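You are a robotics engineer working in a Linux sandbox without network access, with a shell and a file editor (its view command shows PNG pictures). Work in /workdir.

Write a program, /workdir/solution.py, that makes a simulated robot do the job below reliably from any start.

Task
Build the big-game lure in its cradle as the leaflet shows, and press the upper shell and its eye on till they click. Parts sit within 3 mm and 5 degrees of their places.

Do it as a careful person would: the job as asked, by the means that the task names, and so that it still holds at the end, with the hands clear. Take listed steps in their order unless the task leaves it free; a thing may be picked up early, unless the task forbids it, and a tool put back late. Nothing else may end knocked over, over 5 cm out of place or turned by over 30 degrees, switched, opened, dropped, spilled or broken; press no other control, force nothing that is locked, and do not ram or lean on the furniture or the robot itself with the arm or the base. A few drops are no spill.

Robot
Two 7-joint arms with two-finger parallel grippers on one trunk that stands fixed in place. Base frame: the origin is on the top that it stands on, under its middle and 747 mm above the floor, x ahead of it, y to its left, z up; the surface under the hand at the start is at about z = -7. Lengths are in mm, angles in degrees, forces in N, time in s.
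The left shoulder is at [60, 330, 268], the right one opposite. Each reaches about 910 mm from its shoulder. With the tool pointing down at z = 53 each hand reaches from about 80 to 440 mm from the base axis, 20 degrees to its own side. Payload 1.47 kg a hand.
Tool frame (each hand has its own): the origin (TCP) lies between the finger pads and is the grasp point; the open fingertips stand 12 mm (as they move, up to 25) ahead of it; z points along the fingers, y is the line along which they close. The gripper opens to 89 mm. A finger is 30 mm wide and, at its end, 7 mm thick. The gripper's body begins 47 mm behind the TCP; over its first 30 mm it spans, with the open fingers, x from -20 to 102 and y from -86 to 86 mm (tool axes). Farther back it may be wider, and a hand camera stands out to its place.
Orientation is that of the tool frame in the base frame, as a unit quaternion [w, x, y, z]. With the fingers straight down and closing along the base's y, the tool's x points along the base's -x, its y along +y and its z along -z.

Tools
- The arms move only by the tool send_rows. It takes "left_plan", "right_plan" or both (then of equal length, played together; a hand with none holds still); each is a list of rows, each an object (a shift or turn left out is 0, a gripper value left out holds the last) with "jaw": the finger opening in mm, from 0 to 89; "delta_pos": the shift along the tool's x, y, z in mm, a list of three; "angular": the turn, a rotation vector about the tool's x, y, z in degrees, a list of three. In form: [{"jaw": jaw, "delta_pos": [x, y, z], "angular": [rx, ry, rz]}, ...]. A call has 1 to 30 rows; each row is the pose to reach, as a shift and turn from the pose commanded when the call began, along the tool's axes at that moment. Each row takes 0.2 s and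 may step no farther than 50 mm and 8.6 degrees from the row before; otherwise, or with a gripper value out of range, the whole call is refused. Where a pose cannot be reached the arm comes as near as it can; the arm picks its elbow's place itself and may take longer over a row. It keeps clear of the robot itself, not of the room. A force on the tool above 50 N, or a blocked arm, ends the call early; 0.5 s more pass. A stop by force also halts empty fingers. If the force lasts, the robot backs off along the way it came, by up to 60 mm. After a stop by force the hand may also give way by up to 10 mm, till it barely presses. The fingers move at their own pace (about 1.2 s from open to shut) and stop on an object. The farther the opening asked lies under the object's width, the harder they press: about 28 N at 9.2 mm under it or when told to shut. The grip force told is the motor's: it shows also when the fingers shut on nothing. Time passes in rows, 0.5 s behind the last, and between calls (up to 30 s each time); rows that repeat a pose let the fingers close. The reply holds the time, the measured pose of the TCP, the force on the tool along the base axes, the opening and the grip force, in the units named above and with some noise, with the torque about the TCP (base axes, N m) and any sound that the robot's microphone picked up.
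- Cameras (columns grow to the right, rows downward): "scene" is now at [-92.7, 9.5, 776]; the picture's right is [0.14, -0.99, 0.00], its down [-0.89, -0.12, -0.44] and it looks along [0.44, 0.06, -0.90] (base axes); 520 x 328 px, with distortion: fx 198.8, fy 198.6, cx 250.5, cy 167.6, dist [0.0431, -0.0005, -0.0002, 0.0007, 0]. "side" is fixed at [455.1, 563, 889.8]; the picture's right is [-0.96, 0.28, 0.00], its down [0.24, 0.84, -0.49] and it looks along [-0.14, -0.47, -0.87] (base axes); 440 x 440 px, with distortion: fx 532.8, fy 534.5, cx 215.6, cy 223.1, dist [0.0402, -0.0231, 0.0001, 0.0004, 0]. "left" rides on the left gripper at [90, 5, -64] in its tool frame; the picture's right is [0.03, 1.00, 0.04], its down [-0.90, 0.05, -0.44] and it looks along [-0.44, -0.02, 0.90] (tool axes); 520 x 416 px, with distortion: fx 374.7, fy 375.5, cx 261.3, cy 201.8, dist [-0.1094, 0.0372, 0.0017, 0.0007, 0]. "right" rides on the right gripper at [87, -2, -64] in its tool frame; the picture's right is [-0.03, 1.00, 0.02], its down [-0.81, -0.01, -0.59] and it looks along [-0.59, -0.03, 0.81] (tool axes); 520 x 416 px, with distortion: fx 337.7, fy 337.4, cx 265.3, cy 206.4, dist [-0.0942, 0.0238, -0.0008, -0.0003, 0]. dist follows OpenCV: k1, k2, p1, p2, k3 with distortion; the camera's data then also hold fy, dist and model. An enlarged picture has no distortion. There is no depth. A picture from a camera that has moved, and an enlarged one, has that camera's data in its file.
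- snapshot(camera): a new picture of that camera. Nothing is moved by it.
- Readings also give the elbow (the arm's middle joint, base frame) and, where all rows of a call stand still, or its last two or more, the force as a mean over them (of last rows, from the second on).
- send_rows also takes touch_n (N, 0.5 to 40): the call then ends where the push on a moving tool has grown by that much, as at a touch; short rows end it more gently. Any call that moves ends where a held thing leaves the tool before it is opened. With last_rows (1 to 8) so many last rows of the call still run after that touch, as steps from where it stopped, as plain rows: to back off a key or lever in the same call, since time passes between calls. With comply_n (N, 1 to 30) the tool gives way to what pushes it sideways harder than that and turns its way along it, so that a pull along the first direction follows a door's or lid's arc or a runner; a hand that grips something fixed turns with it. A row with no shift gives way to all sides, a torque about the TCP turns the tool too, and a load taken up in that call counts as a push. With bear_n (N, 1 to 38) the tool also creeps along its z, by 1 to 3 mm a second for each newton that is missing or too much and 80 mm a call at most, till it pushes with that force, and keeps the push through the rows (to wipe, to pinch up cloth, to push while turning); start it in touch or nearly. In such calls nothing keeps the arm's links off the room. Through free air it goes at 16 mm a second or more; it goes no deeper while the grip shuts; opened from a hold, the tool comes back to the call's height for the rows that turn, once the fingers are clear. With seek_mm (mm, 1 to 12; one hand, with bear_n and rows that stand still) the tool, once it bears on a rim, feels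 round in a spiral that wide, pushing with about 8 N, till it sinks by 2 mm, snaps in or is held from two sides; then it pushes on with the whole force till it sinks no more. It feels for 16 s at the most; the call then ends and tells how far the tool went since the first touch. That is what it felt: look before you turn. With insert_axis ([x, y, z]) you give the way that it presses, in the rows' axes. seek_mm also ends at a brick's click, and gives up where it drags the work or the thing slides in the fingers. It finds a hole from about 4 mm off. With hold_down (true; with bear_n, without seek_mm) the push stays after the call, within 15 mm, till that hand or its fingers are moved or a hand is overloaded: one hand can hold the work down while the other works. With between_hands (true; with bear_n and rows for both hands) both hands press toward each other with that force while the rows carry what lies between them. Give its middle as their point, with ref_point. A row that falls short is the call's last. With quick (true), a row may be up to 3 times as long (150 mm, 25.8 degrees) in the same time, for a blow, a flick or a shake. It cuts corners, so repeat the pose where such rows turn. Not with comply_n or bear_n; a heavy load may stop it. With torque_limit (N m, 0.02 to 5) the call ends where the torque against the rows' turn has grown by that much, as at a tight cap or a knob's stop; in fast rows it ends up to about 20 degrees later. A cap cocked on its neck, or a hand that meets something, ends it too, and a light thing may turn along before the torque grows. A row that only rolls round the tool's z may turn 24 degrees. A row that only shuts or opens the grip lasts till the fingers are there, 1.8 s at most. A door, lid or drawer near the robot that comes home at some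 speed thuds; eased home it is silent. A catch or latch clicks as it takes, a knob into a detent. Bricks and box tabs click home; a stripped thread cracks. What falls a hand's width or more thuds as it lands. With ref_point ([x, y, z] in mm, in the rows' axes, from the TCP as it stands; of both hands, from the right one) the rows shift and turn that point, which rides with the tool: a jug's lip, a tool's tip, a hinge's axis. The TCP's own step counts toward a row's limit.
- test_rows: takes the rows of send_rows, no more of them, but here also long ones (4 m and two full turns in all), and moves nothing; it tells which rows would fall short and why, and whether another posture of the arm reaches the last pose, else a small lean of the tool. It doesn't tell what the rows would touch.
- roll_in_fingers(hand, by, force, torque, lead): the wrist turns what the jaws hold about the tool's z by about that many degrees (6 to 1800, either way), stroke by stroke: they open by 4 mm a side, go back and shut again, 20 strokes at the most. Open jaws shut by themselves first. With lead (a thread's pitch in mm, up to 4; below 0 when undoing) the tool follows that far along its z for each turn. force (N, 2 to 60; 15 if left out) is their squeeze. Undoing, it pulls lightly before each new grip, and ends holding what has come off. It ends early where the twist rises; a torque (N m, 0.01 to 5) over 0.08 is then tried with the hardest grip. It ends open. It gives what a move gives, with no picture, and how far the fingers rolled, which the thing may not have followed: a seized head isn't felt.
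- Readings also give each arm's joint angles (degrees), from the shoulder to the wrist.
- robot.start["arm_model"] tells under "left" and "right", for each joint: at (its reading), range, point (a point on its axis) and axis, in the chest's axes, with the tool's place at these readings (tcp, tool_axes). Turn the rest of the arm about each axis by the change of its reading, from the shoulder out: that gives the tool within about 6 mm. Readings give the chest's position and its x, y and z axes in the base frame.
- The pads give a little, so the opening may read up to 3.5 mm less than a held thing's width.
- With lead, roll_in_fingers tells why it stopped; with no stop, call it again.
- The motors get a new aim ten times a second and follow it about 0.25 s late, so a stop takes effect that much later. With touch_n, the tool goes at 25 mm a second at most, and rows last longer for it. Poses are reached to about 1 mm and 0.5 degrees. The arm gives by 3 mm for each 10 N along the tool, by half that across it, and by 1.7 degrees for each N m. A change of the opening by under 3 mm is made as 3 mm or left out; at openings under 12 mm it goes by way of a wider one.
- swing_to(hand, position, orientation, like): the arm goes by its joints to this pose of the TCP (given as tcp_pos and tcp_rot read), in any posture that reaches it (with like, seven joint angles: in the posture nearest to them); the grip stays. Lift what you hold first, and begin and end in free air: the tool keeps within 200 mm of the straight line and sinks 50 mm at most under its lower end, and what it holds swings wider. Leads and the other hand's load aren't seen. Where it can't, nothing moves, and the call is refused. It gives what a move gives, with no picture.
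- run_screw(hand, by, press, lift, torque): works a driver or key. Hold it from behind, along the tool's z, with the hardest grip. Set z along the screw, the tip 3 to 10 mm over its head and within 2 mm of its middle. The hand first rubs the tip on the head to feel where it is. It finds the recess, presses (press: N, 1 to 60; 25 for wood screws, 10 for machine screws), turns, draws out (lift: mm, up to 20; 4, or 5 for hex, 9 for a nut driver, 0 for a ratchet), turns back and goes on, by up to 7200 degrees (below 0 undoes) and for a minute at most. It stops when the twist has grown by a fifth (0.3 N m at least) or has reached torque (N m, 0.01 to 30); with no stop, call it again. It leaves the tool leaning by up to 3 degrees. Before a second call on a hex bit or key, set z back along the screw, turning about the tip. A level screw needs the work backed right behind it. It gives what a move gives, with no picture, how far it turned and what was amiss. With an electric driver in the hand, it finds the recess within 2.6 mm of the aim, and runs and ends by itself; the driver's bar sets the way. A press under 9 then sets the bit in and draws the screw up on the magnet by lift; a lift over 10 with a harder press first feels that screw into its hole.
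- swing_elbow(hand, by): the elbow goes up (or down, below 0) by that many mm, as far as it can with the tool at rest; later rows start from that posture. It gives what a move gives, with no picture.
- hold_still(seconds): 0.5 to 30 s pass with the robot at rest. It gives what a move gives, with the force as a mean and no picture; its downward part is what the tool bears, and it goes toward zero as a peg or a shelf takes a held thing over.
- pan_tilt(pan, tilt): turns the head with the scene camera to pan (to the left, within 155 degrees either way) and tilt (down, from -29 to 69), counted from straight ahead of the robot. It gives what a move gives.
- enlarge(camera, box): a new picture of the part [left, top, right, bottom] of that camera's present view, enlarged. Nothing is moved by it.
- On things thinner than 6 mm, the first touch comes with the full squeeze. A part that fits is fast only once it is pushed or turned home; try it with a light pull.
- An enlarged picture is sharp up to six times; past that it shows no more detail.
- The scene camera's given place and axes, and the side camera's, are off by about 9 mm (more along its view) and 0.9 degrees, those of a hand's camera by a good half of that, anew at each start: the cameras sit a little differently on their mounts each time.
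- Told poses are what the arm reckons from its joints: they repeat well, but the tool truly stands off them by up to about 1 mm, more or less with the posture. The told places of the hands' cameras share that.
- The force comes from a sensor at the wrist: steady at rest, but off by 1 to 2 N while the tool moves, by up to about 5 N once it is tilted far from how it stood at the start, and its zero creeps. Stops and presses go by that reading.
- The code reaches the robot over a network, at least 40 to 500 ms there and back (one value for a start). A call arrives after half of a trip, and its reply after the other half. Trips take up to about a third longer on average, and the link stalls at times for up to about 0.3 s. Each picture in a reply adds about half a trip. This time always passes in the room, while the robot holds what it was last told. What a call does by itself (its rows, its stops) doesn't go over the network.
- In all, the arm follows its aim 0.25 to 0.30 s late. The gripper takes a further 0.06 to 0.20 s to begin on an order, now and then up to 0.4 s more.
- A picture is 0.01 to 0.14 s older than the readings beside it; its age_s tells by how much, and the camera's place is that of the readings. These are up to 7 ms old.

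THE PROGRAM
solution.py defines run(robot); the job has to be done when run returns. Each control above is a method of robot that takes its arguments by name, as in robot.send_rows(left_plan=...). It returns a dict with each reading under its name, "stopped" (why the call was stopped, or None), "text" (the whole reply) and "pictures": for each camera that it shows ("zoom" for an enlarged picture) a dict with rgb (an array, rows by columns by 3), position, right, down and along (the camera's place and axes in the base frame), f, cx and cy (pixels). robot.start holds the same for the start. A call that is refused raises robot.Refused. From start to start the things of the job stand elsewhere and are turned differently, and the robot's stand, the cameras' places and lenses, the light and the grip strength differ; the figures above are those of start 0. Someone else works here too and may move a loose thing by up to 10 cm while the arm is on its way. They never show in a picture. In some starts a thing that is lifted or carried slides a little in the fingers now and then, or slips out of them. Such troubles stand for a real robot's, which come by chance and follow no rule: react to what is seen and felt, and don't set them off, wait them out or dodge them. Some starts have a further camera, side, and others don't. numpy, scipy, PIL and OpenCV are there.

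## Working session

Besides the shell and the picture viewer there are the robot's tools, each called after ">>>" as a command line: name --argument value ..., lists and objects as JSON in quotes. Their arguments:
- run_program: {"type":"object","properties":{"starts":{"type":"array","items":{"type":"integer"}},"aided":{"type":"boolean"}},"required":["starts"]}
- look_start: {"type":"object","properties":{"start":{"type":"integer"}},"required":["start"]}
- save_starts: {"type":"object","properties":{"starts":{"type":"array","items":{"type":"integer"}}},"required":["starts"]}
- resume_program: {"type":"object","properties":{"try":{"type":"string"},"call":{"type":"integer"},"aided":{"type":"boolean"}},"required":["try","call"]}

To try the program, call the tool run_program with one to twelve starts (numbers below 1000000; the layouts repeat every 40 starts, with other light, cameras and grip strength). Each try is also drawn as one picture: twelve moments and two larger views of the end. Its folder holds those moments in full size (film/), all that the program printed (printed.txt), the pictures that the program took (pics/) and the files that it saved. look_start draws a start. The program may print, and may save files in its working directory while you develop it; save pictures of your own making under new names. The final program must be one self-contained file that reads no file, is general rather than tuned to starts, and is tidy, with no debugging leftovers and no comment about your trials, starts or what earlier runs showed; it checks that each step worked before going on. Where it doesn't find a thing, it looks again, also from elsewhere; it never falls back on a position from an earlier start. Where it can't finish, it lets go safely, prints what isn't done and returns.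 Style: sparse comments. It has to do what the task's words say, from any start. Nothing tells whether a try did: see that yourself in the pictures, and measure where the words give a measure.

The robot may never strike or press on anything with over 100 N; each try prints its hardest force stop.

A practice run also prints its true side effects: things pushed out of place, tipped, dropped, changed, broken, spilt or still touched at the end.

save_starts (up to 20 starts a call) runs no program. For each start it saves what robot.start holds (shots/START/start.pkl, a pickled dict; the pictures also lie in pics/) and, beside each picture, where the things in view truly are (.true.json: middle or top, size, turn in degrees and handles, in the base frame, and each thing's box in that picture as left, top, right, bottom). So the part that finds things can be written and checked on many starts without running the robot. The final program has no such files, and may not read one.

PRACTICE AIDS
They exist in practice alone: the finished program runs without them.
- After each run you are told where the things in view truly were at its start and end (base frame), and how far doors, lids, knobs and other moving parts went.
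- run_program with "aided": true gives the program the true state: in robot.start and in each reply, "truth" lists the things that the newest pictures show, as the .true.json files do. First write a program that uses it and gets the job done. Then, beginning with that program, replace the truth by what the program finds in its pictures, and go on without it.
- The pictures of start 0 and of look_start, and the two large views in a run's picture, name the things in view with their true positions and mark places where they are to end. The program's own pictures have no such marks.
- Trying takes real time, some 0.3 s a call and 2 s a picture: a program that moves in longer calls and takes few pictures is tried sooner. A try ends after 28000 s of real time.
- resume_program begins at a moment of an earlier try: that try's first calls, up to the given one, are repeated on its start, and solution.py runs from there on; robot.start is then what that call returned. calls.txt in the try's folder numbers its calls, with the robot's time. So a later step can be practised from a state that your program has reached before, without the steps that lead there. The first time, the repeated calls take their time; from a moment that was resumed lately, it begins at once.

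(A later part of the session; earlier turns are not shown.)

```bash
cd /workdir && sed -n 205,481p src/b_vision.py
```

```text
    first = sightings[0][1].copy()
    sigmas = np.r_[4, 4, 9, 0.4, 0.4, 0.4, 30, 30, 30, 5, scale_sigma, np.tile([0.3] * 3 + [0.06] * 3, len(traces))]
    if height is not None:
        first[2, 3], sigmas[8] = height, 0.2

    def unpack(x):
        pose = shift(*(first[:3, 3] + x[6:9])) @ turn(z=heading(first[:3, 0]) + x[9])
        return shift(*x[:3]) @ turn(*x[3:6]), pose, 1 + x[10], x[11:].reshape(-1, 6)

    def residuals(x):
        error, pose, scale, slacks = unpack(x)
        return np.concatenate([
            (apply(inv(view.told @ error) @ nudged(pose, slack, pose[:3, 3]), scale * points) * planes).sum(1)
            for (view, _), (points, planes, _), slack in zip(sightings, traces, slacks)])

    state = np.zeros(len(sigmas))
    weights = np.concatenate([w for _, _, w in traces]) / 0.3 ** 2
    for width in (100, 20, 2, 0.5, 0.3):
        now = residuals(state)
        jacobian = np.column_stack([(residuals(state + d) - now) / 1e-4 for d in 1e-4 * np.eye(len(state))])
        state += robust_step(jacobian, now, weights, width, sigmas, state)
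    error, pose, scale, slacks = unpack(state)
    return error, pose, scale, norm(slacks[:, :3]).max()



# ---------------------------------------------------------------- finding parts

class Part:
    def __init__(self, kind, shape, pose):
        self.kind, self.shape, self.pose = kind, shape, pose

    @property
    def centre(self):
        return apply(self.pose, self.shape.centre)

    @property
    def lying(self):
        return self.pose[2, 2] < 0.7

    def cloud(self):
        return apply(self.pose, self.shape.cloud)

    def walls(self):
        """Points on the rim, sockets and ribs of a hollow part."""
        marks = self.shape.marks
        across = np.cross(marks[:, 3:6], UP) * marks[:, 9:10]
        return apply(self.pose, np.concatenate([marks[:, :3] + side * across - depth * UP
                                                for side in (-1, 1) for depth in (0, 3, 6, 9)]))

    def settle(self, view, floor):
        """Mends what a view measures badly: the tilt of a lip that lies flat, and a depth beyond the floor."""
        normal, sight = self.pose[:3, 1] * np.sign(self.pose[2, 1]), view.eye - self.centre
        if self.kind == "lip" and normal[2] > 0.988:
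            self.pose = nudged(self.pose, np.r_[0, 0, 0, np.degrees(np.cross(normal, UP))], self.centre)
        self.pose = shift(*(sight * max(0, floor - self.cloud()[:, 2].min()) / sight[2])) @ self.pose

    def silhouette(self, view):
        mask = np.zeros(view.rgb.shape[:2], np.uint8)
        for solid in self.shape.solids:
            pixels = view.project(apply(self.pose, solid.corners)).clip(-2e4, 2e4).round().astype(np.int32)
            cv2.fillConvexPoly(mask, cv2.convexHull(pixels), 1)
        return mask


def solids_of(parts, hollow_too=False):
    return [(solid, part.pose) for part in parts if hollow_too or not part.shape.hollow for solid in part.shape.solids]


def grown(mask, pixels):
    """The mask widened by so many pixels, or narrowed for a negative number."""
    if pixels < 0:
        return cv2.distanceTransform((mask > 0).astype(np.uint8), cv2.DIST_L2, 3) > -pixels
    return cv2.distanceTransform((mask == 0).astype(np.uint8), cv2.DIST_L2, 3) <= pixels


def green(rgb):
    return rgb[..., 1] > 1.05 * rgb[..., 0] + 3


def wooden(rgb):
    r, g, b = np.moveaxis(rgb, -1, 0)
    return ~green(rgb) & (g > 0.58 * r) & (g > 65) & (b < 0.88 * g)


def difference(rgb, other):
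    """How much two colours differ in hue, and in brightness."""
    r, g, b = np.moveaxis(np.log((rgb.clip(0) + 10) / (other.clip(0) + 10)), -1, 0)
    return np.hypot(r - g, 0.7 * (b - g)), np.abs(g)


def kinds_coloured(colour):
    """The kinds of fitting that may have this colour."""
    r, g, b = colour + 3
    yellow = b < 0.6 * g and 0.4 * r < g < 1.4 * r
    allowed = {"weight": yellow or min(r, g) > 215, "eye": yellow, "lip": b < 0.62 * g and 0.35 * r < g < 0.8 * r,
               "rattle": g < 0.68 * r and g - b < 0.3 * r, "hanger": g < 125 and 0.7 * r < g < 1.5 * r and b > 0.42 * g}
    return [kind for kind in allowed if allowed[kind]]


def has_its_colour(part, view, blockers):
    body = apply(part.pose, part.shape.solids[0].cloud(3))
    seen = view.shows(body, blockers)
    if seen.mean() < 0.5:
        return False
    colour = np.median(view.colours(body[seen]), axis=0)
    hue, tone = np.median(difference(colour, view.colours(circle(part.shape.radius + 6, *part.centre))), axis=1)
    return part.kind in kinds_coloured(colour) and (tone > 0.25 if part.kind == "hanger" else hue > 0.2)


def rests(kind):
    """The ways in which a part of this kind may lie on level ground, each with the yaws worth trying."""
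    full, upright, fallen = range(0, 360, 8), np.eye(4), turn(x=90)
    ways = {"hanger": [(upright, full), (fallen, full)], "eye": [(upright, [0]), (fallen, full), (turn(x=180), [0])],
            "lip": [(upright, full), (turn(y=-7), full), (fallen, full)]}
    return ways.get(kind, [(upright, [0]), (fallen, full[:23])])


def readings_at(pixel, kind, shape, view, level, known, may_lean):
    """Parts of this kind that might explain the spot at the pixel, each with how well it does."""
    spot = view.on_level(view.rays(pixel), level)
    blockers = solids_of([part for part in known if norm(part.centre - spot) < 55 + part.shape.radius])

    def readings(poses, radius, sigmas, reaches):
        for pose in match(shape, poses, view, radius, 0.7, 3, blockers):
            pose, share = fit(shape, pose, [view], sigmas, reaches, blockers=blockers)
            if pose[2, 2] < 0 and kind != "eye":
                pose = nudged(pose, np.r_[0, 0, 0, 180 * pose[:3, 0]], apply(pose, shape.centre))
            if has_its_colour(Part(kind, shape, pose), view, blockers):
                yield Part(kind, shape, pose), share

    level_ones = []
    for rest, yaws in rests(kind):
        rest = rest @ shift(*-shape.centre)
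        spot = view.on_level(view.rays(pixel), level + 4 * (kind == "eye") - apply(rest, shape.cloud)[:, 2].min())
        level_ones += readings([shift(*spot) @ turn(z=yaw) @ rest for yaw in yaws], 32 if kind == "lip" else 12,
                               [5, 5, 4, 2, 2, 5], (2, 1.4, 1, 0.6))
    found = [(part, share - (0.05 if kind in ("eye", "lip") else 0.1) * part.lying) for part, share in level_ones]
    for part, share in sorted(level_ones, key=lambda entry: -entry[1])[:3]:
        if may_lean and share > 0.3 and surest(found)[1] < 0.72:
            tilts = grid((0, -20, 20, -40, 40), (0, -20, 20, -40, 40), (0, -12, 12))
            poses = [nudged(part.pose, np.r_[0, 0, 0, tilt], part.centre) for tilt in tilts]
            found += [(other, merit - (0.06 if kind == "lip" else 0.14))
                      for other, merit in readings(poses, 12, [5, 5, 8, 8, 8, 8], (3, 2, 2, 1.4, 1, 0.6))]
    return found


def standing_out(flat, shells):
    """How much each cell of a plan in mm differs from the ground around it; long or large things don't count."""
    hue, tone = difference(flat, cv2.medianBlur(flat.clip(0, 255).astype(np.uint8), 71).astype(np.float32))
    contrast = cv2.GaussianBlur(cv2.medianBlur(hue + 0.6 * tone, 5), (0, 0), 3)
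    ends = circle(40, 40, 40)[:24, :2].round().astype(int).tolist()
    lines = [cv2.line(np.zeros((81, 81), np.uint8), (x, y), (80 - x, 80 - y), 1) for x, y in ends]
    contrast -= np.max([cv2.morphologyEx(contrast, cv2.MORPH_OPEN, line) for line in lines], axis=0)
    return contrast * ~grown(flat.max(2) < 2, 8) * ~grown(grown(~green(flat) & ~wooden(flat) & ~shells, -20), 34)


def coincide(part, other, view):
    """Whether the two parts are two readings of one thing in the view."""
    apart = part.centre - other.centre
    return norm(apart) < 25 and norm(np.cross(apart, unit(part.centre - view.eye))) < 10


def find_fittings(shapes, view, table, level_at, known, lost):
    """Fittings of these shapes, other than the known parts, each with how well it fits. Lost kinds may lie any way."""
    middle = view.on_level(view.rays(view.size / 2), table + 18)
    flat, points = view.plan(middle, min(300, view.size[0] * view.pixel_size(middle)), 1.0)
    coarse = view.on_level(points[::2, ::2] - view.eye, table + 28)
    free = view.shows(coarse.reshape(-1, 3), grow=4).reshape(coarse.shape[:2])
    pixels = view.project(points)
    columns, rows = np.moveaxis(np.clip(pixels, 0, view.size - 1).astype(int), 2, 0)
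    shells = sum((part.silhouette(view)[rows, columns] for part in known if "shell" in part.kind), 0 * rows) > 0
    contrast = standing_out(flat, shells) * free.repeat(2, 0).repeat(2, 1)[:len(flat), :len(flat)]
    found, explained = {}, [part for part in known if "shell" not in part.kind]
    for _ in range(40):
        while explained:
            contrast *= ~grown(explained.pop().silhouette(view)[rows, columns], 4)
        cell = np.unravel_index(contrast.argmax(), contrast.shape)
        if contrast[cell] < 0.2:
            break
        colours = view.colours(circle(4, *points[cell], 6))
        kinds = sorted({kind for colour in [flat[cell], *colours] for kind in kinds_coloured(colour) if kind in shapes})
        part, share = surest(reading for kind in kinds for reading in readings_at(
            pixels[cell], kind, shapes[kind], view, level_at(points[cell]), [*known, *found], kind in lost))
        log(seen=(part, share, contrast[cell], _))
        if share > 0.62 and not any(coincide(part, other, view) for other in [*known, *found]):
            found[part] = share
            explained.append(part)
        contrast *= norm(points - points[cell]) > (5 if explained else 11)
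    return found


def find_shell(kind, shape, view, level):
    """The shell in the view, also where it leans over the edge of something, and how well it fits."""
    middle = view.on_level(view.rays(view.size / 2), level + SHELL_HEIGHT / 2)
    poses = [shift(*middle) @ turn(z=yaw) @ shift(*-shape.centre) for yaw in np.arange(0, 360, 1.5)]
    fits = []
    for pose in match(shape, poses, view, 260, 1.8, keep=4):
        for roll in (0, -10, 10, -20, 20):
            leaning = [pose @ turn(z=yaw) @ turn(roll, pitch) for yaw in (-2, 0, 2, 180) for pitch in (-3, 0, 3)]
            fits.append(best_fit(shape, match(shape, leaning, view, 25, 1.2), [view], [10, 10, 10, 8, 8, 3],
                                 reaches=(3, 2, 1.5, 1, 0.7, 0.5)))
    pose, share = surest(fits)
    return Part(kind, shape, pose), share


def with_ring(shape, pose, views, blockers=(), within=180):
    """A hanger's pose, turned about its axis if the views show its ring elsewhere, and how clearly they show it."""
    if not len(shape.wire):
        return pose, 1.0
    poses = [pose @ turn(z=yaw) for yaw in (0, *range(-within, within, 2))]
    points = np.concatenate([apply(turned, shape.wire[:, :3]) for turned in poses])
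    tangents = np.concatenate([shape.wire[:, 3:6] @ turned[:3, :3].T for turned in poses])
    total = count = 0
    for view in views:
        across = unit(np.cross(tangents, points - view.eye)) * shape.wire[0, 9]
        colours = view.sample(view.project(np.array([points + d * across for d in (-1.9, 1.9, -0.6, 0, 0.6)])))
        ridge = np.minimum(norm(colours[2:] - colours[0]), norm(colours[2:] - colours[1])).max(0)
        ridge = np.clip((ridge - 0.5 * norm(colours[0] - colours[1]) - 4) / 25, 0, 1).reshape(len(poses), -1)
        seen = view.shows(points, [*blockers, (shape.solids[0], pose)], 2).reshape(len(poses), -1)
        total, count = total + (ridge * seen).sum(1), count + seen.sum(1)
    scores = total / (count + 10)
    best = scores.argmax() if scores.max() > max(0.38, scores[0] + 0.15) else 0
    return poses[best], scores[best]


def relocate(part, views, blockers):
    """The pose of a part that lies about where it was thought to, and how well it fits the views."""
    shape = part.shape
    yaws = np.arange(-2, 3) * (1 if shape.large else 4)
    turned = [nudged(part.pose, np.r_[0, 0, 0, 0, 0, yaw], part.centre) for yaw in yaws]
    sigmas, reaches = [3, 3, 3, 2, 2, 3], (2.5, 2, 1.4, 1, 0.6)
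    weight, pull, along_sights = 0.01 * np.eye(3), 0.01 * part.centre, []
    for view in views:
        pose, _ = best_fit(shape, match(shape, turned, view, 12, 0.7, 1, blockers), [view], sigmas,
                           reaches=reaches, blockers=blockers)
        if pose is None:
            return part.pose, 0.0
        sight = unit(apply(pose, shape.centre) - view.eye)
        across = np.eye(3) - np.outer(sight, sight)
        weight, pull = weight + across, pull + across @ view.eye
        along_sights += [shift(*(depth * sight)) @ pose for depth in range(-8, 9, 4)]
    pose = shift(*(np.linalg.solve(weight, pull) - apply(pose, shape.centre))) @ pose
    pose, share = fit(shape, pose, views, sigmas, blockers=blockers)
    if share < 0.7 and len(views) > 1:
        other, merit = best_fit(shape, along_sights, views, sigmas, blockers=blockers)
        pose = other if merit > share + 0.06 else pose
    return fit(shape, with_ring(shape, pose, views, blockers)[0], views, [1, 1, 1, 1, 1, 3], blockers=blockers)


def bumps_around(part, others, view, level):
    """Points on the rings and blocks that the board has near the part."""
    flat, points = view.plan(np.array([*part.centre[:2], level + 2]), part.shape.radius + 22, 0.7)
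    free = view.shows(points.reshape(-1, 3), solids_of([part, *others]), 1.5).reshape(flat.shape[:2])
    slope = np.hypot(*np.gradient(np.log(flat.clip(0).sum(2) + 30)))
    return points[(slope > 0.07) & grown(free & ~green(flat), -3)]


def boards_beside(part, others, views, level):
    """Points on the boards that stand near a part on the mat."""
    steps = np.arange(-1, 1, 0.03) * (part.shape.radius + 22)
    points = grid(part.centre[0] + steps, part.centre[1] + steps, [level])
    seen = np.array([view.shows(points, solids_of([part, *others], True), 2) for view in views])
    wood = np.array([wooden(view.colours(points)) for view in views])
    boards = (seen.any(0) & (wood | ~seen).all(0)).reshape(len(steps), -1)
    return points[grown(grown(boards, -1.5), 1.5).ravel()]


def raised_ground(view, table, parts):
    """Points on the boards and cloths that the view shows."""
    flat, points = view.plan(view.on_level(view.rays(view.size / 2), table + BOARD_HEIGHT), 300, 3.0)
    blockers = [(solid, part.pose) for part in parts for solid in part.shape.solids]
    free = view.shows(points.reshape(-1, 3), blockers, 1.0).reshape(flat.shape[:2])
    boards = grown(grown(wooden(flat) & free, -2.5), 2.1)
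    cloths = grown(grown((flat[..., 1] < 0.53 * flat[..., 0]) & free, -8), 5)
    cloths[::2] = cloths[:, ::2] = False
    return np.concatenate([points[boards]] + [points[cloths] + z * UP for z in (20, 40, 60)])
```

```bash
cd /workdir && cat src/dev.py src/x3.py off/show.py off/t_inside2.py; sed -n 150,175p runs/034_start349/log.txt | cut -c1-230; sed -n 1,16p runs/034_start349/log.txt | cut -c1-200; sed -n 1,12p runs/034_start337/log.txt | cut -c1-200
```

```text
import pickle as _pk, time as _time, builtins as _b, os as _os, zlib as _z
np.set_printoptions(suppress=True, precision=2, linewidth=200)
DUMP, SEEN, _T = [], [], [0.0]
OFFLINE = 'OFFLINE' in globals()
_LOG = None if OFFLINE else open('log.txt', 'w')
import warnings; warnings.filterwarnings('ignore', 'Gimbal')
def P(pose): return '[%.2f %.2f %.2f|%.1f %.1f %.1f]' % (*pose[:3, 3], *Rotation.from_matrix(pose[:3, :3]).as_euler('xyz', degrees=True))
def log(*a, when=True, reply=None, seen=None, view=None, **kw):
    if reply is not None:
        _T[0] = reply['t']
        extra = {k: v for k, v in reply.items() if v is not None and not k.startswith(('left', 'right', 'chest', 'head')) and not k.startswith(('stops so', 'stopped in', 'hardest')) and k not in ('t', 'text', 'pictures', 'truth', 'arm_model')}
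        if 'as much as was asked' in str(extra.get('stopped')): extra = {k: v for k, v in extra.items() if not k.startswith('stopped')}
        if not extra: return
        a = ('REPLY', extra)
    if seen is not None:
        if seen[0]: seen[0].merit, seen[0].contrast, seen[0].colour = seen[1], seen[2:], np.ones(3); SEEN.append(seen[0])
        return
    if view is not None:
        if OFFLINE: return
        DUMP.append(dict(tag=a[0], t=_T[0], jpg=cv2.imencode('.jpg', np.clip(view.rgb[..., ::-1] + 0.5, 0, 255).astype(np.uint8), [1, 97, cv2.IMWRITE_JPEG_SAMPLING_FACTOR, cv2.IMWRITE_JPEG_SAMPLING_FACTOR_444])[1],
                     state={k: v for k, v in view.__dict__.items() if k not in ('rgb', 'blockers')}, blockers=[(s.corners, p) for s, p in view.blockers],
                     **{k: [(p.kind, p.pose) for p in v] if k == 'parts' else v for k, v in kw.items()}))
        a = ('  view', len(DUMP) - 1) + a
    if when:
        _b.print('%.0f' % _T[0], *[P(x) if getattr(x, 'shape', 0) == (4, 4) else '%.2f' % x if isinstance(x, (float, np.floating)) else x for x in a], file=_LOG, flush=True)
def T(robot, name): return [t for t in robot.start['truth'] if name in t['name']]
if not OFFLINE:
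    _run = run
    def print(*a): _b.print(*a); log('PRINT', *a)
    CALLS = []
    class _Rec:
        def __init__(s, r): s._r, s._last = r, r.start
        def __getattr__(s, n):
            f = getattr(s._r, n)
            if n not in ('send_rows', 'swing_to', 'swing_elbow', 'test_rows'): return f
            def g(**k):
                c = dict(name=n, args=k, before={a: b for a, b in s._last.items() if a.startswith(('left', 'right', 't')) and a not in ('text', 'truth')}); CALLS.append(c)
                try: r = f(**k)
                except s._r.Refused as e: c['refused'] = str(e); raise
                c['after'] = {a: b for a, b in r.items() if a not in ('pictures', 'truth')}
                if n != 'test_rows': s._last = r
                return r
            return g
    def run(robot):
        try: _run(_Rec(robot))
        finally: _pk.dump(DUMP, open('dump.pkl', 'wb')); _pk.dump((robot.start['arm_model'], robot.start['chest position'], CALLS), open('calls.pkl', 'wb'))

_take, _done = Job.take, set()
def take(self, plan):
    _take(self, plan)
    kind = plan.part.kind; step = next(step for step in STEPS if step not in self.built)
    if plan.grip.rest is not None or 'shell' in kind or step.name in _done or STEPS.index(step) in (1, 4): return
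    _done.add(step.name)
    arm = self.arm; rng = np.random.default_rng(int(abs(arm.pose[0, 3]) * 100))
    above = self.raised(plan.goal @ inv(self.held.pose), self.load()); f = max(0, rng.uniform(-20, 40))
    way = unit((arm.pose - above)[:3, 3] * [1, 1, 0])
    with suppress(Trouble): self.move(shift(*(way * f + rng.normal(0, 1.5, 3))) @ above, above)
    self.held = None
    arm.send([arm.aim] * 4, arm.opening + 20)
    self.last_seen[kind] = arm.pose[:3, 3]
    raise Trouble('DROP %s %.0f' % (kind, f))
Job.take = take
exec(open('/workdir/off/lib.py').read())
run = sys.argv[1]; D = load(run); ims = []; cache = {}
for i in sys.argv[2:]:
    raw = i.endswith('r'); i = int(i.rstrip('r'))
    d = D[i]; v = undump(d); k = 640 / v.size[0]; im = cv2.resize(bgr(v.rgb), None, fx=k, fy=k, interpolation=cv2.INTER_CUBIC)
    if 'parts' in d and not raw:
        sh = cache.setdefault(round(d['scale'], 3), None) or make_shapes(d['scale']); cache[round(d['scale'], 3)] = sh
        for kind, pose in d['parts']: draw(im, v, sh[kind], pose, (255, 0, 255) if 'shell' in kind or kind == 'cradle' else (0, 255, 0), k)
    cv2.putText(im, f"{i} {d['tag']}", (4, 16), 0, 0.55, (0, 255, 255), 1); ims.append(im)
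h = max(i.shape[0] for i in ims); ims = [np.pad(i, ((0, h - i.shape[0]), (0, 0), (0, 0))) for i in ims]
n = 2 if len(ims) in (2, 4) else min(3, len(ims))
while len(ims) % n: ims.append(0 * ims[0])
cv2.imwrite('/workdir/v/show.png', np.vstack([np.hstack(ims[i:i + n]) for i in range(0, len(ims), n)]))
exec(open('/workdir/off/scene.py').read())
import os
for run, s, n, kind, pairs in (('033_start295', 15, 3, 'weight', [(11,), (35,), (11, 35)]), ('033_start281', 1, 8, 'hanger', [(95, 96), (99, 100), (121, 122), (151,)])):
    D = load(run); j = scene(s); j.built = STEPS[:n]; j.arm = j.right; j.loose = []
    for pair in pairs:
        d = D[pair[-1]]; sv = [x for x in D[:pair[-1]] if x['tag'] == 'survey'][-1]
        j.scale = d['scale']; j.shapes = make_shapes(j.scale); j.ground[:, 2] += sv['table'] - j.table; j.table = sv['table']; j.cradle = sv['parts'][0][1]; j.lure = sv['parts'][1][1]
        vs = [undump(D[i]) for i in pair]; part = j.part(kind, d['parts'][0][1]); j.loose = [part]
        _LOG = sys.stdout
        try: j.examine(part, vs)
        except Trouble as e: print(e); continue
        print(pair, 'in lure', P(inv(j.lure) @ part.pose), apply(inv(j.lure), part.centre), 'share %.2f' % relocate(part, vs, solids_of(j.fixed_parts()[1:]))[1])
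        t = time.time()
        for pl in islice(j.plans(j.arms, [part], STEPS[n]), 2): print('   ', round(pl.cost), pl.arm.side, round(pl.grip.width, 1), P(inv(j.lure) @ pl.tool), 'gaps', [round(hand_gap(pl.tool, pl.grip.width + 4.5, o), 1) for o in j.obstacles(part)], '%.0fs' % (time.time() - t))
806   view 58 CHECK rattle at 44 mm 0.84 1.00 [0.02 0.02 0.48]
806 plan hanger at 91 mm right 0.29 tool [292.78 -226.12 42.37|179.7 -1.1 29.2] grip [0.00 0.00 39.89|180.0 0.0 0.0] put [338.71 -53.91 59.65|180.0 0.0 -88.9]
812   view 59 examine hanger 0.86 [296.01 -223.80 5.09|-0.5 -0.2 28.4] moved [2.62 2.24 2.6 ] foot 6.49
815   view 60 examine hanger 0.76 [296.61 -225.10 6.96|-0.0 -0.0 28.6] moved [ 0.67 -1.36  1.87] foot 8.39
815 plan hanger at 91 mm right 0.39 tool [296.59 -225.11 46.85|180.0 -0.0 28.6] grip [0.00 0.00 39.89|180.0 0.0 0.0] put [338.71 -53.91 59.65|180.0 0.0 -88.9]
824 gripped 10.00 10.17 from 26.17 off [0.09 0.26 0.35|-0.2 0.0 -0.2] [-0.6 -0.8 -0.1]
826 weight 0.10
833 PRINT Trying again: DROP hanger 2.
834 plan hanger at 91 mm right 0.75 tool [344.97 -149.61 46.01|179.7 -0.1 -117.1] grip [-0.00 0.00 39.89|180.0 0.0 15.0] put [338.71 -53.91 59.65|180.0 0.0 -73.9]
837   view 61 examine hanger 0.82 [344.81 -148.80 4.74|0.9 -0.1 -130.4] moved [-0.11  0.94 -1.38] foot 6.10
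840   view 62 examine hanger 0.72 [345.90 -149.07 6.58|0.0 0.3 -130.9] moved [ 1.17 -0.43  1.84] foot 7.99
840 plan hanger at 91 mm right 0.85 tool [345.75 -149.20 46.47|-179.9 0.3 -115.9] grip [-0.00 0.00 39.89|180.0 0.0 15.0] put [338.71 -53.91 59.65|180.0 0.0 -73.9]
851 gripped 10.00 10.17 from 26.17 off [0.33 0.00 0.07|-0.0 -0.1 -0.1] [-1.1 -0.8  0.3]
853 weight 0.40
855 held hange 0.77 [0.3  0.1  0.23] [-0.75  0.01  0.72] y 0.10
855   view 63 work 0.72 [0.12 -0.23 -0.03|0.0 0.0 -0.1]
862 held hange 0.77 [ 0.01  0.02 -0.05] [ 0.03 -0.2  -0.28] y 0.12
862   view 64 work 0.68 [0.25 0.79 -0.01|0.0 -0.0 0.8]
869 held hange 0.80 [-0.    0.05  0.03] [ 0.52  0.43 -0.02] y 0.17
869   view 65 work 0.73 [-0.03 -0.00 0.10|0.0 -0.0 -0.0]
875 PRINT Trying again: the hanger at 91 mm does not go in.
885 lowered True -0.12 [-0.15 -0.43 0.12|0.0 -0.1 0.2] [-1.1 -1.3  0.3]
889 plan hanger at 91 mm right 1.86 tool [263.44 -235.21 49.17|-179.8 -10.1 -109.6] grip [-1.12 -4.17 42.21|180.0 -10.0 75.0] put [336.10 -53.23 62.02|180.0 -10.0 -13.1]
893   view 66 examine hanger 0.85 [261.44 -238.63 5.78|0.2 0.3 175.3] moved [-0.71  0.8  -1.19] foot 7.19
897   view 67 examine hanger 0.75 [262.38 -238.82 6.71|-0.1 0.3 174.0] moved [ 0.92 -0.25  0.93] foot 8.12
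897 plan hanger at 91 mm right 1.99 tool [263.66 -234.84 48.93|-179.7 -9.8 -111.0] grip [-1.12 -4.17 42.21|180.0 -10.0 75.0] put [336.10 -53.23 62.02|180.0 -10.0 -13.1]
0 room [493.42 141.00 -5.00|0.0 0.0 10.0] [   0.99    0.12    0.   -754.69   -0.12    0.99    0.   -715.13] [-655.8  -394.63]
16 room [493.42 141.00 -5.00|0.0 0.0 10.0] [   0.99    0.12    0.   -748.76   -0.12    0.99    0.   -722.06] [-649.66 -401.63]
20 wall [  -0.12    0.99    0.   -722.06] []
20   view 0 scene 0.96
41 cal 135 0.80
43 cal 115 0.47
48   view 1 find_work 0.79
59 cal -70 0.42
63   view 2 find_work 0.48
74   view 3 find_work 0.75
89 cal -130 0.59
100 cal 90 0.47
104   view 4 find_work 0.54
114   view 5 find_work 0.71
129 PRINT Trying again: the right camera's views of the cradle disagree.
143 cal 115 0.48
0 room [442.14 52.46 -5.00|0.0 0.0 8.0] [   1.      0.08    0.   -649.78   -0.08    1.      0.   -666.11] [-564.49 -341.72]
16 room [442.14 52.46 -5.00|0.0 0.0 8.0] [   1.      0.08    0.   -646.17   -0.08    1.      0.   -665.11] [-558.98 -341.23]
20 wall [  -0.08    1.      0.   -665.11] []
20   view 0 scene 0.96
43 cal 115 0.53
48   view 1 find_work 0.91
58 cal -70 0.57
79 cal -90 0.42
83   view 2 find_work 0.93
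83 PRINT Trying again: the right camera's views of the cradle disagree.
103 cal 115 0.56
110 cal -70 0.58
```

```bash
cd /workdir && sed -n 38,75p runs/034_start323/log.txt | cut -c1-220; echo ....; sed -n 76,100p runs/034_start356/log.txt | cut -c1-220; echo ....; sed -n 72,86p runs/034_start337/log.txt | cut -c1-260
```

```text
280 plan weight at -26 mm right 0.78 tool [315.30 -422.73 39.21|-180.0 -0.1 -20.7] grip [6.00 0.00 40.22|180.0 0.0 0.0] put [294.67 -11.11 53.21|180.0 0.0 12.1]
285   view 15 examine weight 0.93 [310.26 -418.92 -0.16|-0.0 -0.3 -1.1] moved [0.44 1.71 0.87] foot 8.74
289   view 16 examine weight 0.88 [310.20 -418.65 0.23|-0.1 -0.1 -7.1] moved [-0.02  0.3   0.39] foot 9.13
289 plan weight at -26 mm right 1.07 tool [315.88 -420.30 40.46|179.9 -0.1 -17.1] grip [6.00 0.00 40.22|180.0 0.0 0.0] put [294.67 -11.11 53.21|180.0 0.0 12.1]
299 gripped 12.00 12.26 from 28.26 off [-0.02 0.21 0.36|-0.4 -0.0 -0.5] [-0.1 -0.6  0.5]
301 weight -0.20
308 PRINT Trying again: DROP weight 3.
311   view 17 survey [296.2 -14.7] -20
311 loose [('han', 315, -268, 8), ('rat', 261, -245, 13), ('upp', 287, 271, 8), ('wei', 225, -304, 10), ('rat', 171, -292, 4), ('han', 228, -414, 11), ('eye', 181, -407, 8), ('han', 311, -363, 9), ('lip', 293, -403, 16)]
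333   view 18 survey [296.2 -14.7] 125
333 loose [('rat', 263, -249, 10), ('han', 319, -268, 10), ('upp', 287, 271, 8), ('wei', 225, -304, 10), ('rat', 171, -292, 4), ('han', 228, -414, 11), ('eye', 181, -407, 8), ('han', 311, -363, 9), ('lip', 293, -403, 16)
333 plan weight at -26 mm right 4.29 tool [222.57 -304.61 42.08|-179.8 19.6 12.7] grip [-2.48 0.00 44.02|180.0 20.0 0.0] put [290.75 -13.89 57.00|180.0 20.0 142.1]
351   view 19 examine weight 0.93 [225.81 -302.65 0.53|-0.0 0.2 -3.3] moved [0.7  1.27 2.45] foot 9.43
355   view 20 examine weight 0.90 [225.93 -302.81 0.45|-0.1 0.1 -9.1] moved [ 0.1  -0.12 -0.08] foot 9.35
355 plan weight at -26 mm right 4.44 tool [223.60 -303.18 44.48|179.9 20.2 10.9] grip [-2.48 0.00 44.02|180.0 20.0 0.0] put [290.75 -13.89 57.00|180.0 20.0 142.1]
366 gripped 12.00 12.26 from 28.26 off [0.51 -0.00 0.21|0.1 0.0 0.4] [-0.6 -0.3  0.3]
369 weight 0.20
374 held weigh 0.91 [0.08 0.13 0.12] [0.07 0.11 0.04] y 0.13
374   view 21 work 0.91 [-0.20 0.31 -0.10|0.0 0.0 -0.2]
378 held weigh 0.95 [ 0.03  0.02 -0.03] [0.01 0.27 0.02] y 0.15
378   view 22 work 0.91 [-0.11 0.04 -0.12|0.0 0.0 -0.1]
383 lowered True -0.63 [0.44 -0.11 0.51|-0.2 0.2 0.0] [-0.4 -0.1  0.8]
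386   view 23 work 0.92 [0.05 0.27 -0.13|-0.0 0.0 0.3]
386   view 24 CHECK weight at -26 mm 0.84 1.00 [0.07 0.05 0.36]
392   view 25 survey [ 225.96 -302.78] -10
392 loose [('rat', 261, -245, 11), ('eye', 179, -403, 9), ('han', 227, -414, 11), ('rat', 171, -292, 4), ('han', 311, -361, 11), ('han', 318, -266, 11), ('lip', 291, -404, 14), ('upp', 287, 271, 8)]
414   view 26 survey [ 225.96 -302.78] 55
414 loose [('rat', 262, -246, 12), ('han', 227, -415, 11), ('eye', 179, -409, 7), ('han', 311, -364, 9), ('rat', 171, -292, 4), ('han', 318, -268, 9), ('lip', 292, -406, 14), ('upp', 287, 271, 8)]
434   view 27 survey [ 322.44 -276.9 ] 0
434 loose [('rat', 260, -244, 11), ('han', 309, -362, 10), ('han', 317, -266, 10), ('lip', 290, -404, 14), ('rat', 171, -292, 4), ('han', 227, -415, 11), ('eye', 179, -409, 7), ('upp', 287, 271, 8)]
452   view 28 survey [ 225.96 -302.78] -90
452 loose [('eye', 183, -401, 9), ('han', 228, -413, 10), ('rat', 263, -244, 12), ('lip', 293, -402, 15), ('han', 319, -265, 11), ('rat', 171, -293, 4), ('han', 312, -360, 10), ('upp', 287, 271, 8)]
472   view 29 survey [ 322.44 -276.9 ] 95
472 loose [('eye', 180, -410, 6), ('han', 226, -417, 9), ('rat', 262, -246, 11), ('rat', 171, -292, 3), ('lip', 292, -410, 12), ('han', 311, -363, 10), ('han', 318, -266, 11), ('upp', 287, 271, 8)]
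500   view 30 survey [ 322.44 -276.9 ] -95
500 loose [('eye', 182, -400, 9), ('rat', 170, -292, 3), ('rat', 262, -244, 12), ('han', 318, -264, 10), ('han', 227, -413, 9), ('han', 311, -360, 9), ('lip', 292, -401, 10), ('upp', 287, 271, 8)]
525   view 31 survey [312.44  -1.9 ] 35
525 loose [('rat', 169, -292, 4), ('han', 310, -362, 12), ('eye', 182, -400, 9), ('rat', 262, -244, 12), ('han', 318, -264, 10), ('han', 227, -413, 9), ('lip', 292, -401, 10), ('upp', 287, 271, 8)]
....
540   view 31 survey [217.91 -25.13] 0
540 loose [('han', 312, -190, 15), ('han', 305, -243, 13), ('weiL', 218, -25, 24), ('eye', 210, -355, 9), ('rat', 350, -347, 16), ('lip', 312, -345, 18), ('rat', 289, -356, 17), ('han', 271, -288, 15), ('upp', 420, 244, 
574 plan weight at -2 mm left 68.13 tool [218.47 -21.85 54.09|179.8 20.0 -104.5] grip [-30.29 3.50 13.20|-90.0 0.0 -70.0] put [356.86 -112.56 50.77|180.0 20.0 -70.6]
578   view 32 examine weight 0.87 [231.27 -28.76 22.63|-89.8 18.2 74.9] moved [ 1.03 -0.1  -1.13] foot 22.82
582   view 33 examine weight 0.85 [231.45 -28.86 23.05|-90.1 18.7 75.0] moved [ 0.17 -0.13  0.36] foot 23.20
582 plan weight at -2 mm left 49.80 tool [219.55 -22.05 53.32|-179.9 20.0 -105.0] grip [-30.29 -3.50 13.20|90.0 0.0 70.0] put [356.86 -112.56 50.22|180.0 20.0 -70.6]
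599 REPLY {'stopped': 'stopped in row 4 (left hand): the held thing left the tool; the commanded pose is now the measured one'}
599 PRINT Trying again: the part slipped out of the fingers.
600 REPLY {'stopped': 'stopped in row 3 (left hand): the held thing left the tool; the commanded pose is now the measured one'}
606   view 34 survey [218.7  -25.45] 20
606 loose [('eye', 210, -355, 11), ('han', 271, -288, 15), ('han', 313, -191, 14), ('han', 307, -243, 13), ('rat', 350, -347, 16), ('lip', 312, -345, 18), ('rat', 289, -356, 17), ('upp', 420, 244, 10)]
639   view 35 survey [218.7  -25.45] 70
639 loose [('han', 271, -292, 12), ('han', 308, -245, 13), ('han', 314, -191, 14), ('eye', 210, -355, 11), ('rat', 350, -347, 16), ('lip', 312, -345, 18), ('rat', 289, -356, 17), ('upp', 420, 244, 10)]
675   view 36 survey [ 263.29 -315.49] 35
675 loose [('eye', 209, -351, 11), ('rat', 350, -347, 16), ('han', 313, -190, 14), ('lip', 311, -343, 16), ('han', 307, -242, 14), ('rat', 289, -356, 15), ('han', 270, -288, 13), ('upp', 420, 244, 10)]
704   view 37 survey [218.7  -25.45] -100
704 loose [('han', 307, -241, 14), ('han', 314, -189, 13), ('eye', 209, -351, 11), ('rat', 350, -347, 16), ('lip', 311, -343, 16), ('rat', 289, -356, 15), ('han', 270, -288, 13), ('upp', 420, 244, 10)]
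735   view 38 survey [ 263.29 -315.49] 40
735 loose [('eye', 210, -350, 11), ('rat', 350, -347, 16), ('han', 313, -190, 14), ('lip', 311, -342, 17), ('rat', 290, -355, 16), ('han', 307, -241, 15), ('han', 270, -288, 13), ('upp', 420, 244, 10)]
756   view 39 survey [ 263.29 -315.49] -75
756 loose [('eye', 212, -347, 12), ('rat', 289, -355, 15), ('rat', 350, -346, 15), ('han', 314, -190, 15), ('han', 307, -240, 13), ('han', 271, -287, 14), ('lip', 312, -341, 18), ('upp', 420, 244, 10)]
776   view 40 survey [253.29 -40.49] 0
776 loose [('han', 306, -242, 15), ('han', 313, -191, 15), ('eye', 212, -347, 12), ('rat', 289, -355, 15), ('rat', 350, -346, 15), ('han', 271, -287, 14), ('lip', 312, -341, 18), ('upp', 420, 244, 10)]
794   view 41 survey [ 353.29 -420.49] 20
794 loose [('han', 271, -287, 14), ('eye', 211, -348, 13), ('han', 308, -241, 15), ('rat', 350, -346, 16), ('han', 313, -189, 13), ('lip', 311, -341, 18), ('rat', 287, -355, 13), ('upp', 420, 244, 10)]
....
412   feel 1.29 0.94 0 [ 1.2  1.1 -0.5] [-0.6 -2.4  4.8]
414   feel 0.49 1.52 0 [0.5 1.6 0.1] [ 1.1 -2.2  4. ]
415   feel -0.49 1.52 0 [-0.4  1.7 -0.2] [ 0.8 -1.   3.1]
416   feel -1.29 0.94 0 [-1.   0.9  0.1] [ 0.4 -0.3  2.7]
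417   feel -1.60 0.00 0 [-1.5  0.4  0.1] [0.5 0.  2.8]
418   feel -1.29 -0.94 0 [-1.4 -1.3 -0.4] [-0.5  0.   3.1]
419   feel -0.49 -1.52 0 [-0.7 -0.9 -0.5] [-0.9 -0.7  3.6]
420   feel 0.49 -1.52 0 [ 0.1 -1.1 -0.5] [-0.9 -0.6  3.5]
421   feel 1.29 -0.94 0 [ 0.8 -1.  -1.7] [-0.3 -0.7 -0.2]
423 lowered True 3.37 [-0.12 0.65 -3.47|-0.2 -0.1 0.3] [-0.3 -0.4  0.4]
424   feel 0.80 0.00 0 [0.8 0.4 0.1] [-1.7 -0.6  2.9]
425 REPLY {'stopped': 'stopped in row 1 (right hand): the force on the tool passed its limit at 50 N (the readings are from after the stop); the commanded pose is now the measured one'}
425 PRINT Trying again: the right arm did not arrive (stopped in row 1 (right hand): the force on the tool passed its limit at 50 N (the readings are from after the stop); the commanded pose is now the measured one).
434   view 23 survey [220.1  41.5] 35
434 loose [('han', 324, -140, 9), ('rat', 222, -177, 19), ('rat', 344, -171, 19), ('weiL', 183, -222, 6), ('upp', 272, 372, 15), ('eye', 246, -351, 12), ('han', 284, -343, 15), ('lip', 336, -296, 22), ('han', 208, -311, 9)]
```

```bash
cd /workdir && for d in runs/02[4-9]_* runs/03*; do f=$d/log.txt; [ -f $f ] || f=$d/printed.txt; n=$(grep -c "disagree" $f); m=$(grep -c -E " cal .* 0\.([0-4]|5[0-5])" $f); [ "$n$m" != "00" ] && echo "$d disagree=$n lowviews=$m"; done; sed -n 14,34p runs/034_start349/log.txt | cut -c1-160; ls runs/034_start349/pics | head -30; python3 off/show.py 034_start349 1r 2r 3r 4r
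```

```text
runs/024_start1016 disagree=0 lowviews=1
runs/029_start1027 disagree=0 lowviews=3
runs/032_start2020 disagree=0 lowviews=1
runs/033_start288 disagree=0 lowviews=1
runs/034_start323 disagree=0 lowviews=1
runs/034_start337 disagree=1 lowviews=2
runs/034_start349 disagree=1 lowviews=6
114   view 5 find_work 0.71
129 PRINT Trying again: the right camera's views of the cradle disagree.
143 cal 115 0.48
148   view 6 find_work 0.92
159 cal -70 0.40
163   view 7 find_work 0.49
173   view 8 find_work 0.91
187 cal -130 0.55
192   view 9 find_work 0.91
216 cal -90 0.67
226 calibrated [4.15 1.65 -13.34|-0.3 0.0 -0.2] [337.15 30.06 17.04|0.0 0.0 -88.5] 0.92 0.16
231   view 10 survey [ 347.15 -244.94] 0
231 loose [('lip', 396, -293, 19), ('han', 292, -225, 13), ('eye', 298, -336, 12), ('wei', 361, -335, 15), ('rat', 421, -155, 11), ('rat', 377, -161, 19), ('han
256   view 11 survey [ 347.15 -244.94] 75
256 loose [('lip', 399, -295, 20), ('rat', 379, -163, 20), ('rat', 421, -155, 11), ('han', 262, -240, 17), ('eye', 302, -342, 11), ('han', 296, -228, 14), ('wei
327 calibrated [3.25 -6.16 -9.99|0.3 0.4 0.2] [337.39 30.64 17.18|0.0 0.0 -88.6] 0.92 0.36
328 no swing
328 no move [483.30 329.66 252.59|180.0 0.0 20.0] False
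336   view 12 survey [347.39 305.64] 20
336 loose [('upp', 309, 329, 15), ('low', 223, 339, 15), ('lip', 399, -295, 20), ('rat', 379, -163, 20), ('rat', 421, -155, 11), ('han', 262, -240, 17), ('eye',
336 plan lower shell left 7.72 tool [225.56 314.12 35.85|-179.9 -30.0 96.4] grip [-25.07 0.00 12.96|180.0 -30.0 0.0] put [336.77 55.70 45.85|180.0 -30.0 -88.6]
000_left.json
000_left.png
000_right.json
000_right.png
000_scene.json
000_scene.png
000_side.json
000_side.png
002_scene.json
002_scene.png
003_zoom.json
003_zoom.png
004_zoom.json
004_zoom.png
005_zoom.json
005_zoom.png
006_zoom.json
006_zoom.png
019_scene.json
019_scene.png
020_zoom.json
020_zoom.png
021_zoom.json
021_zoom.png
022_zoom.json
022_zoom.png
023_zoom.json
023_zoom.png
028_zoom.json
028_zoom.png
```

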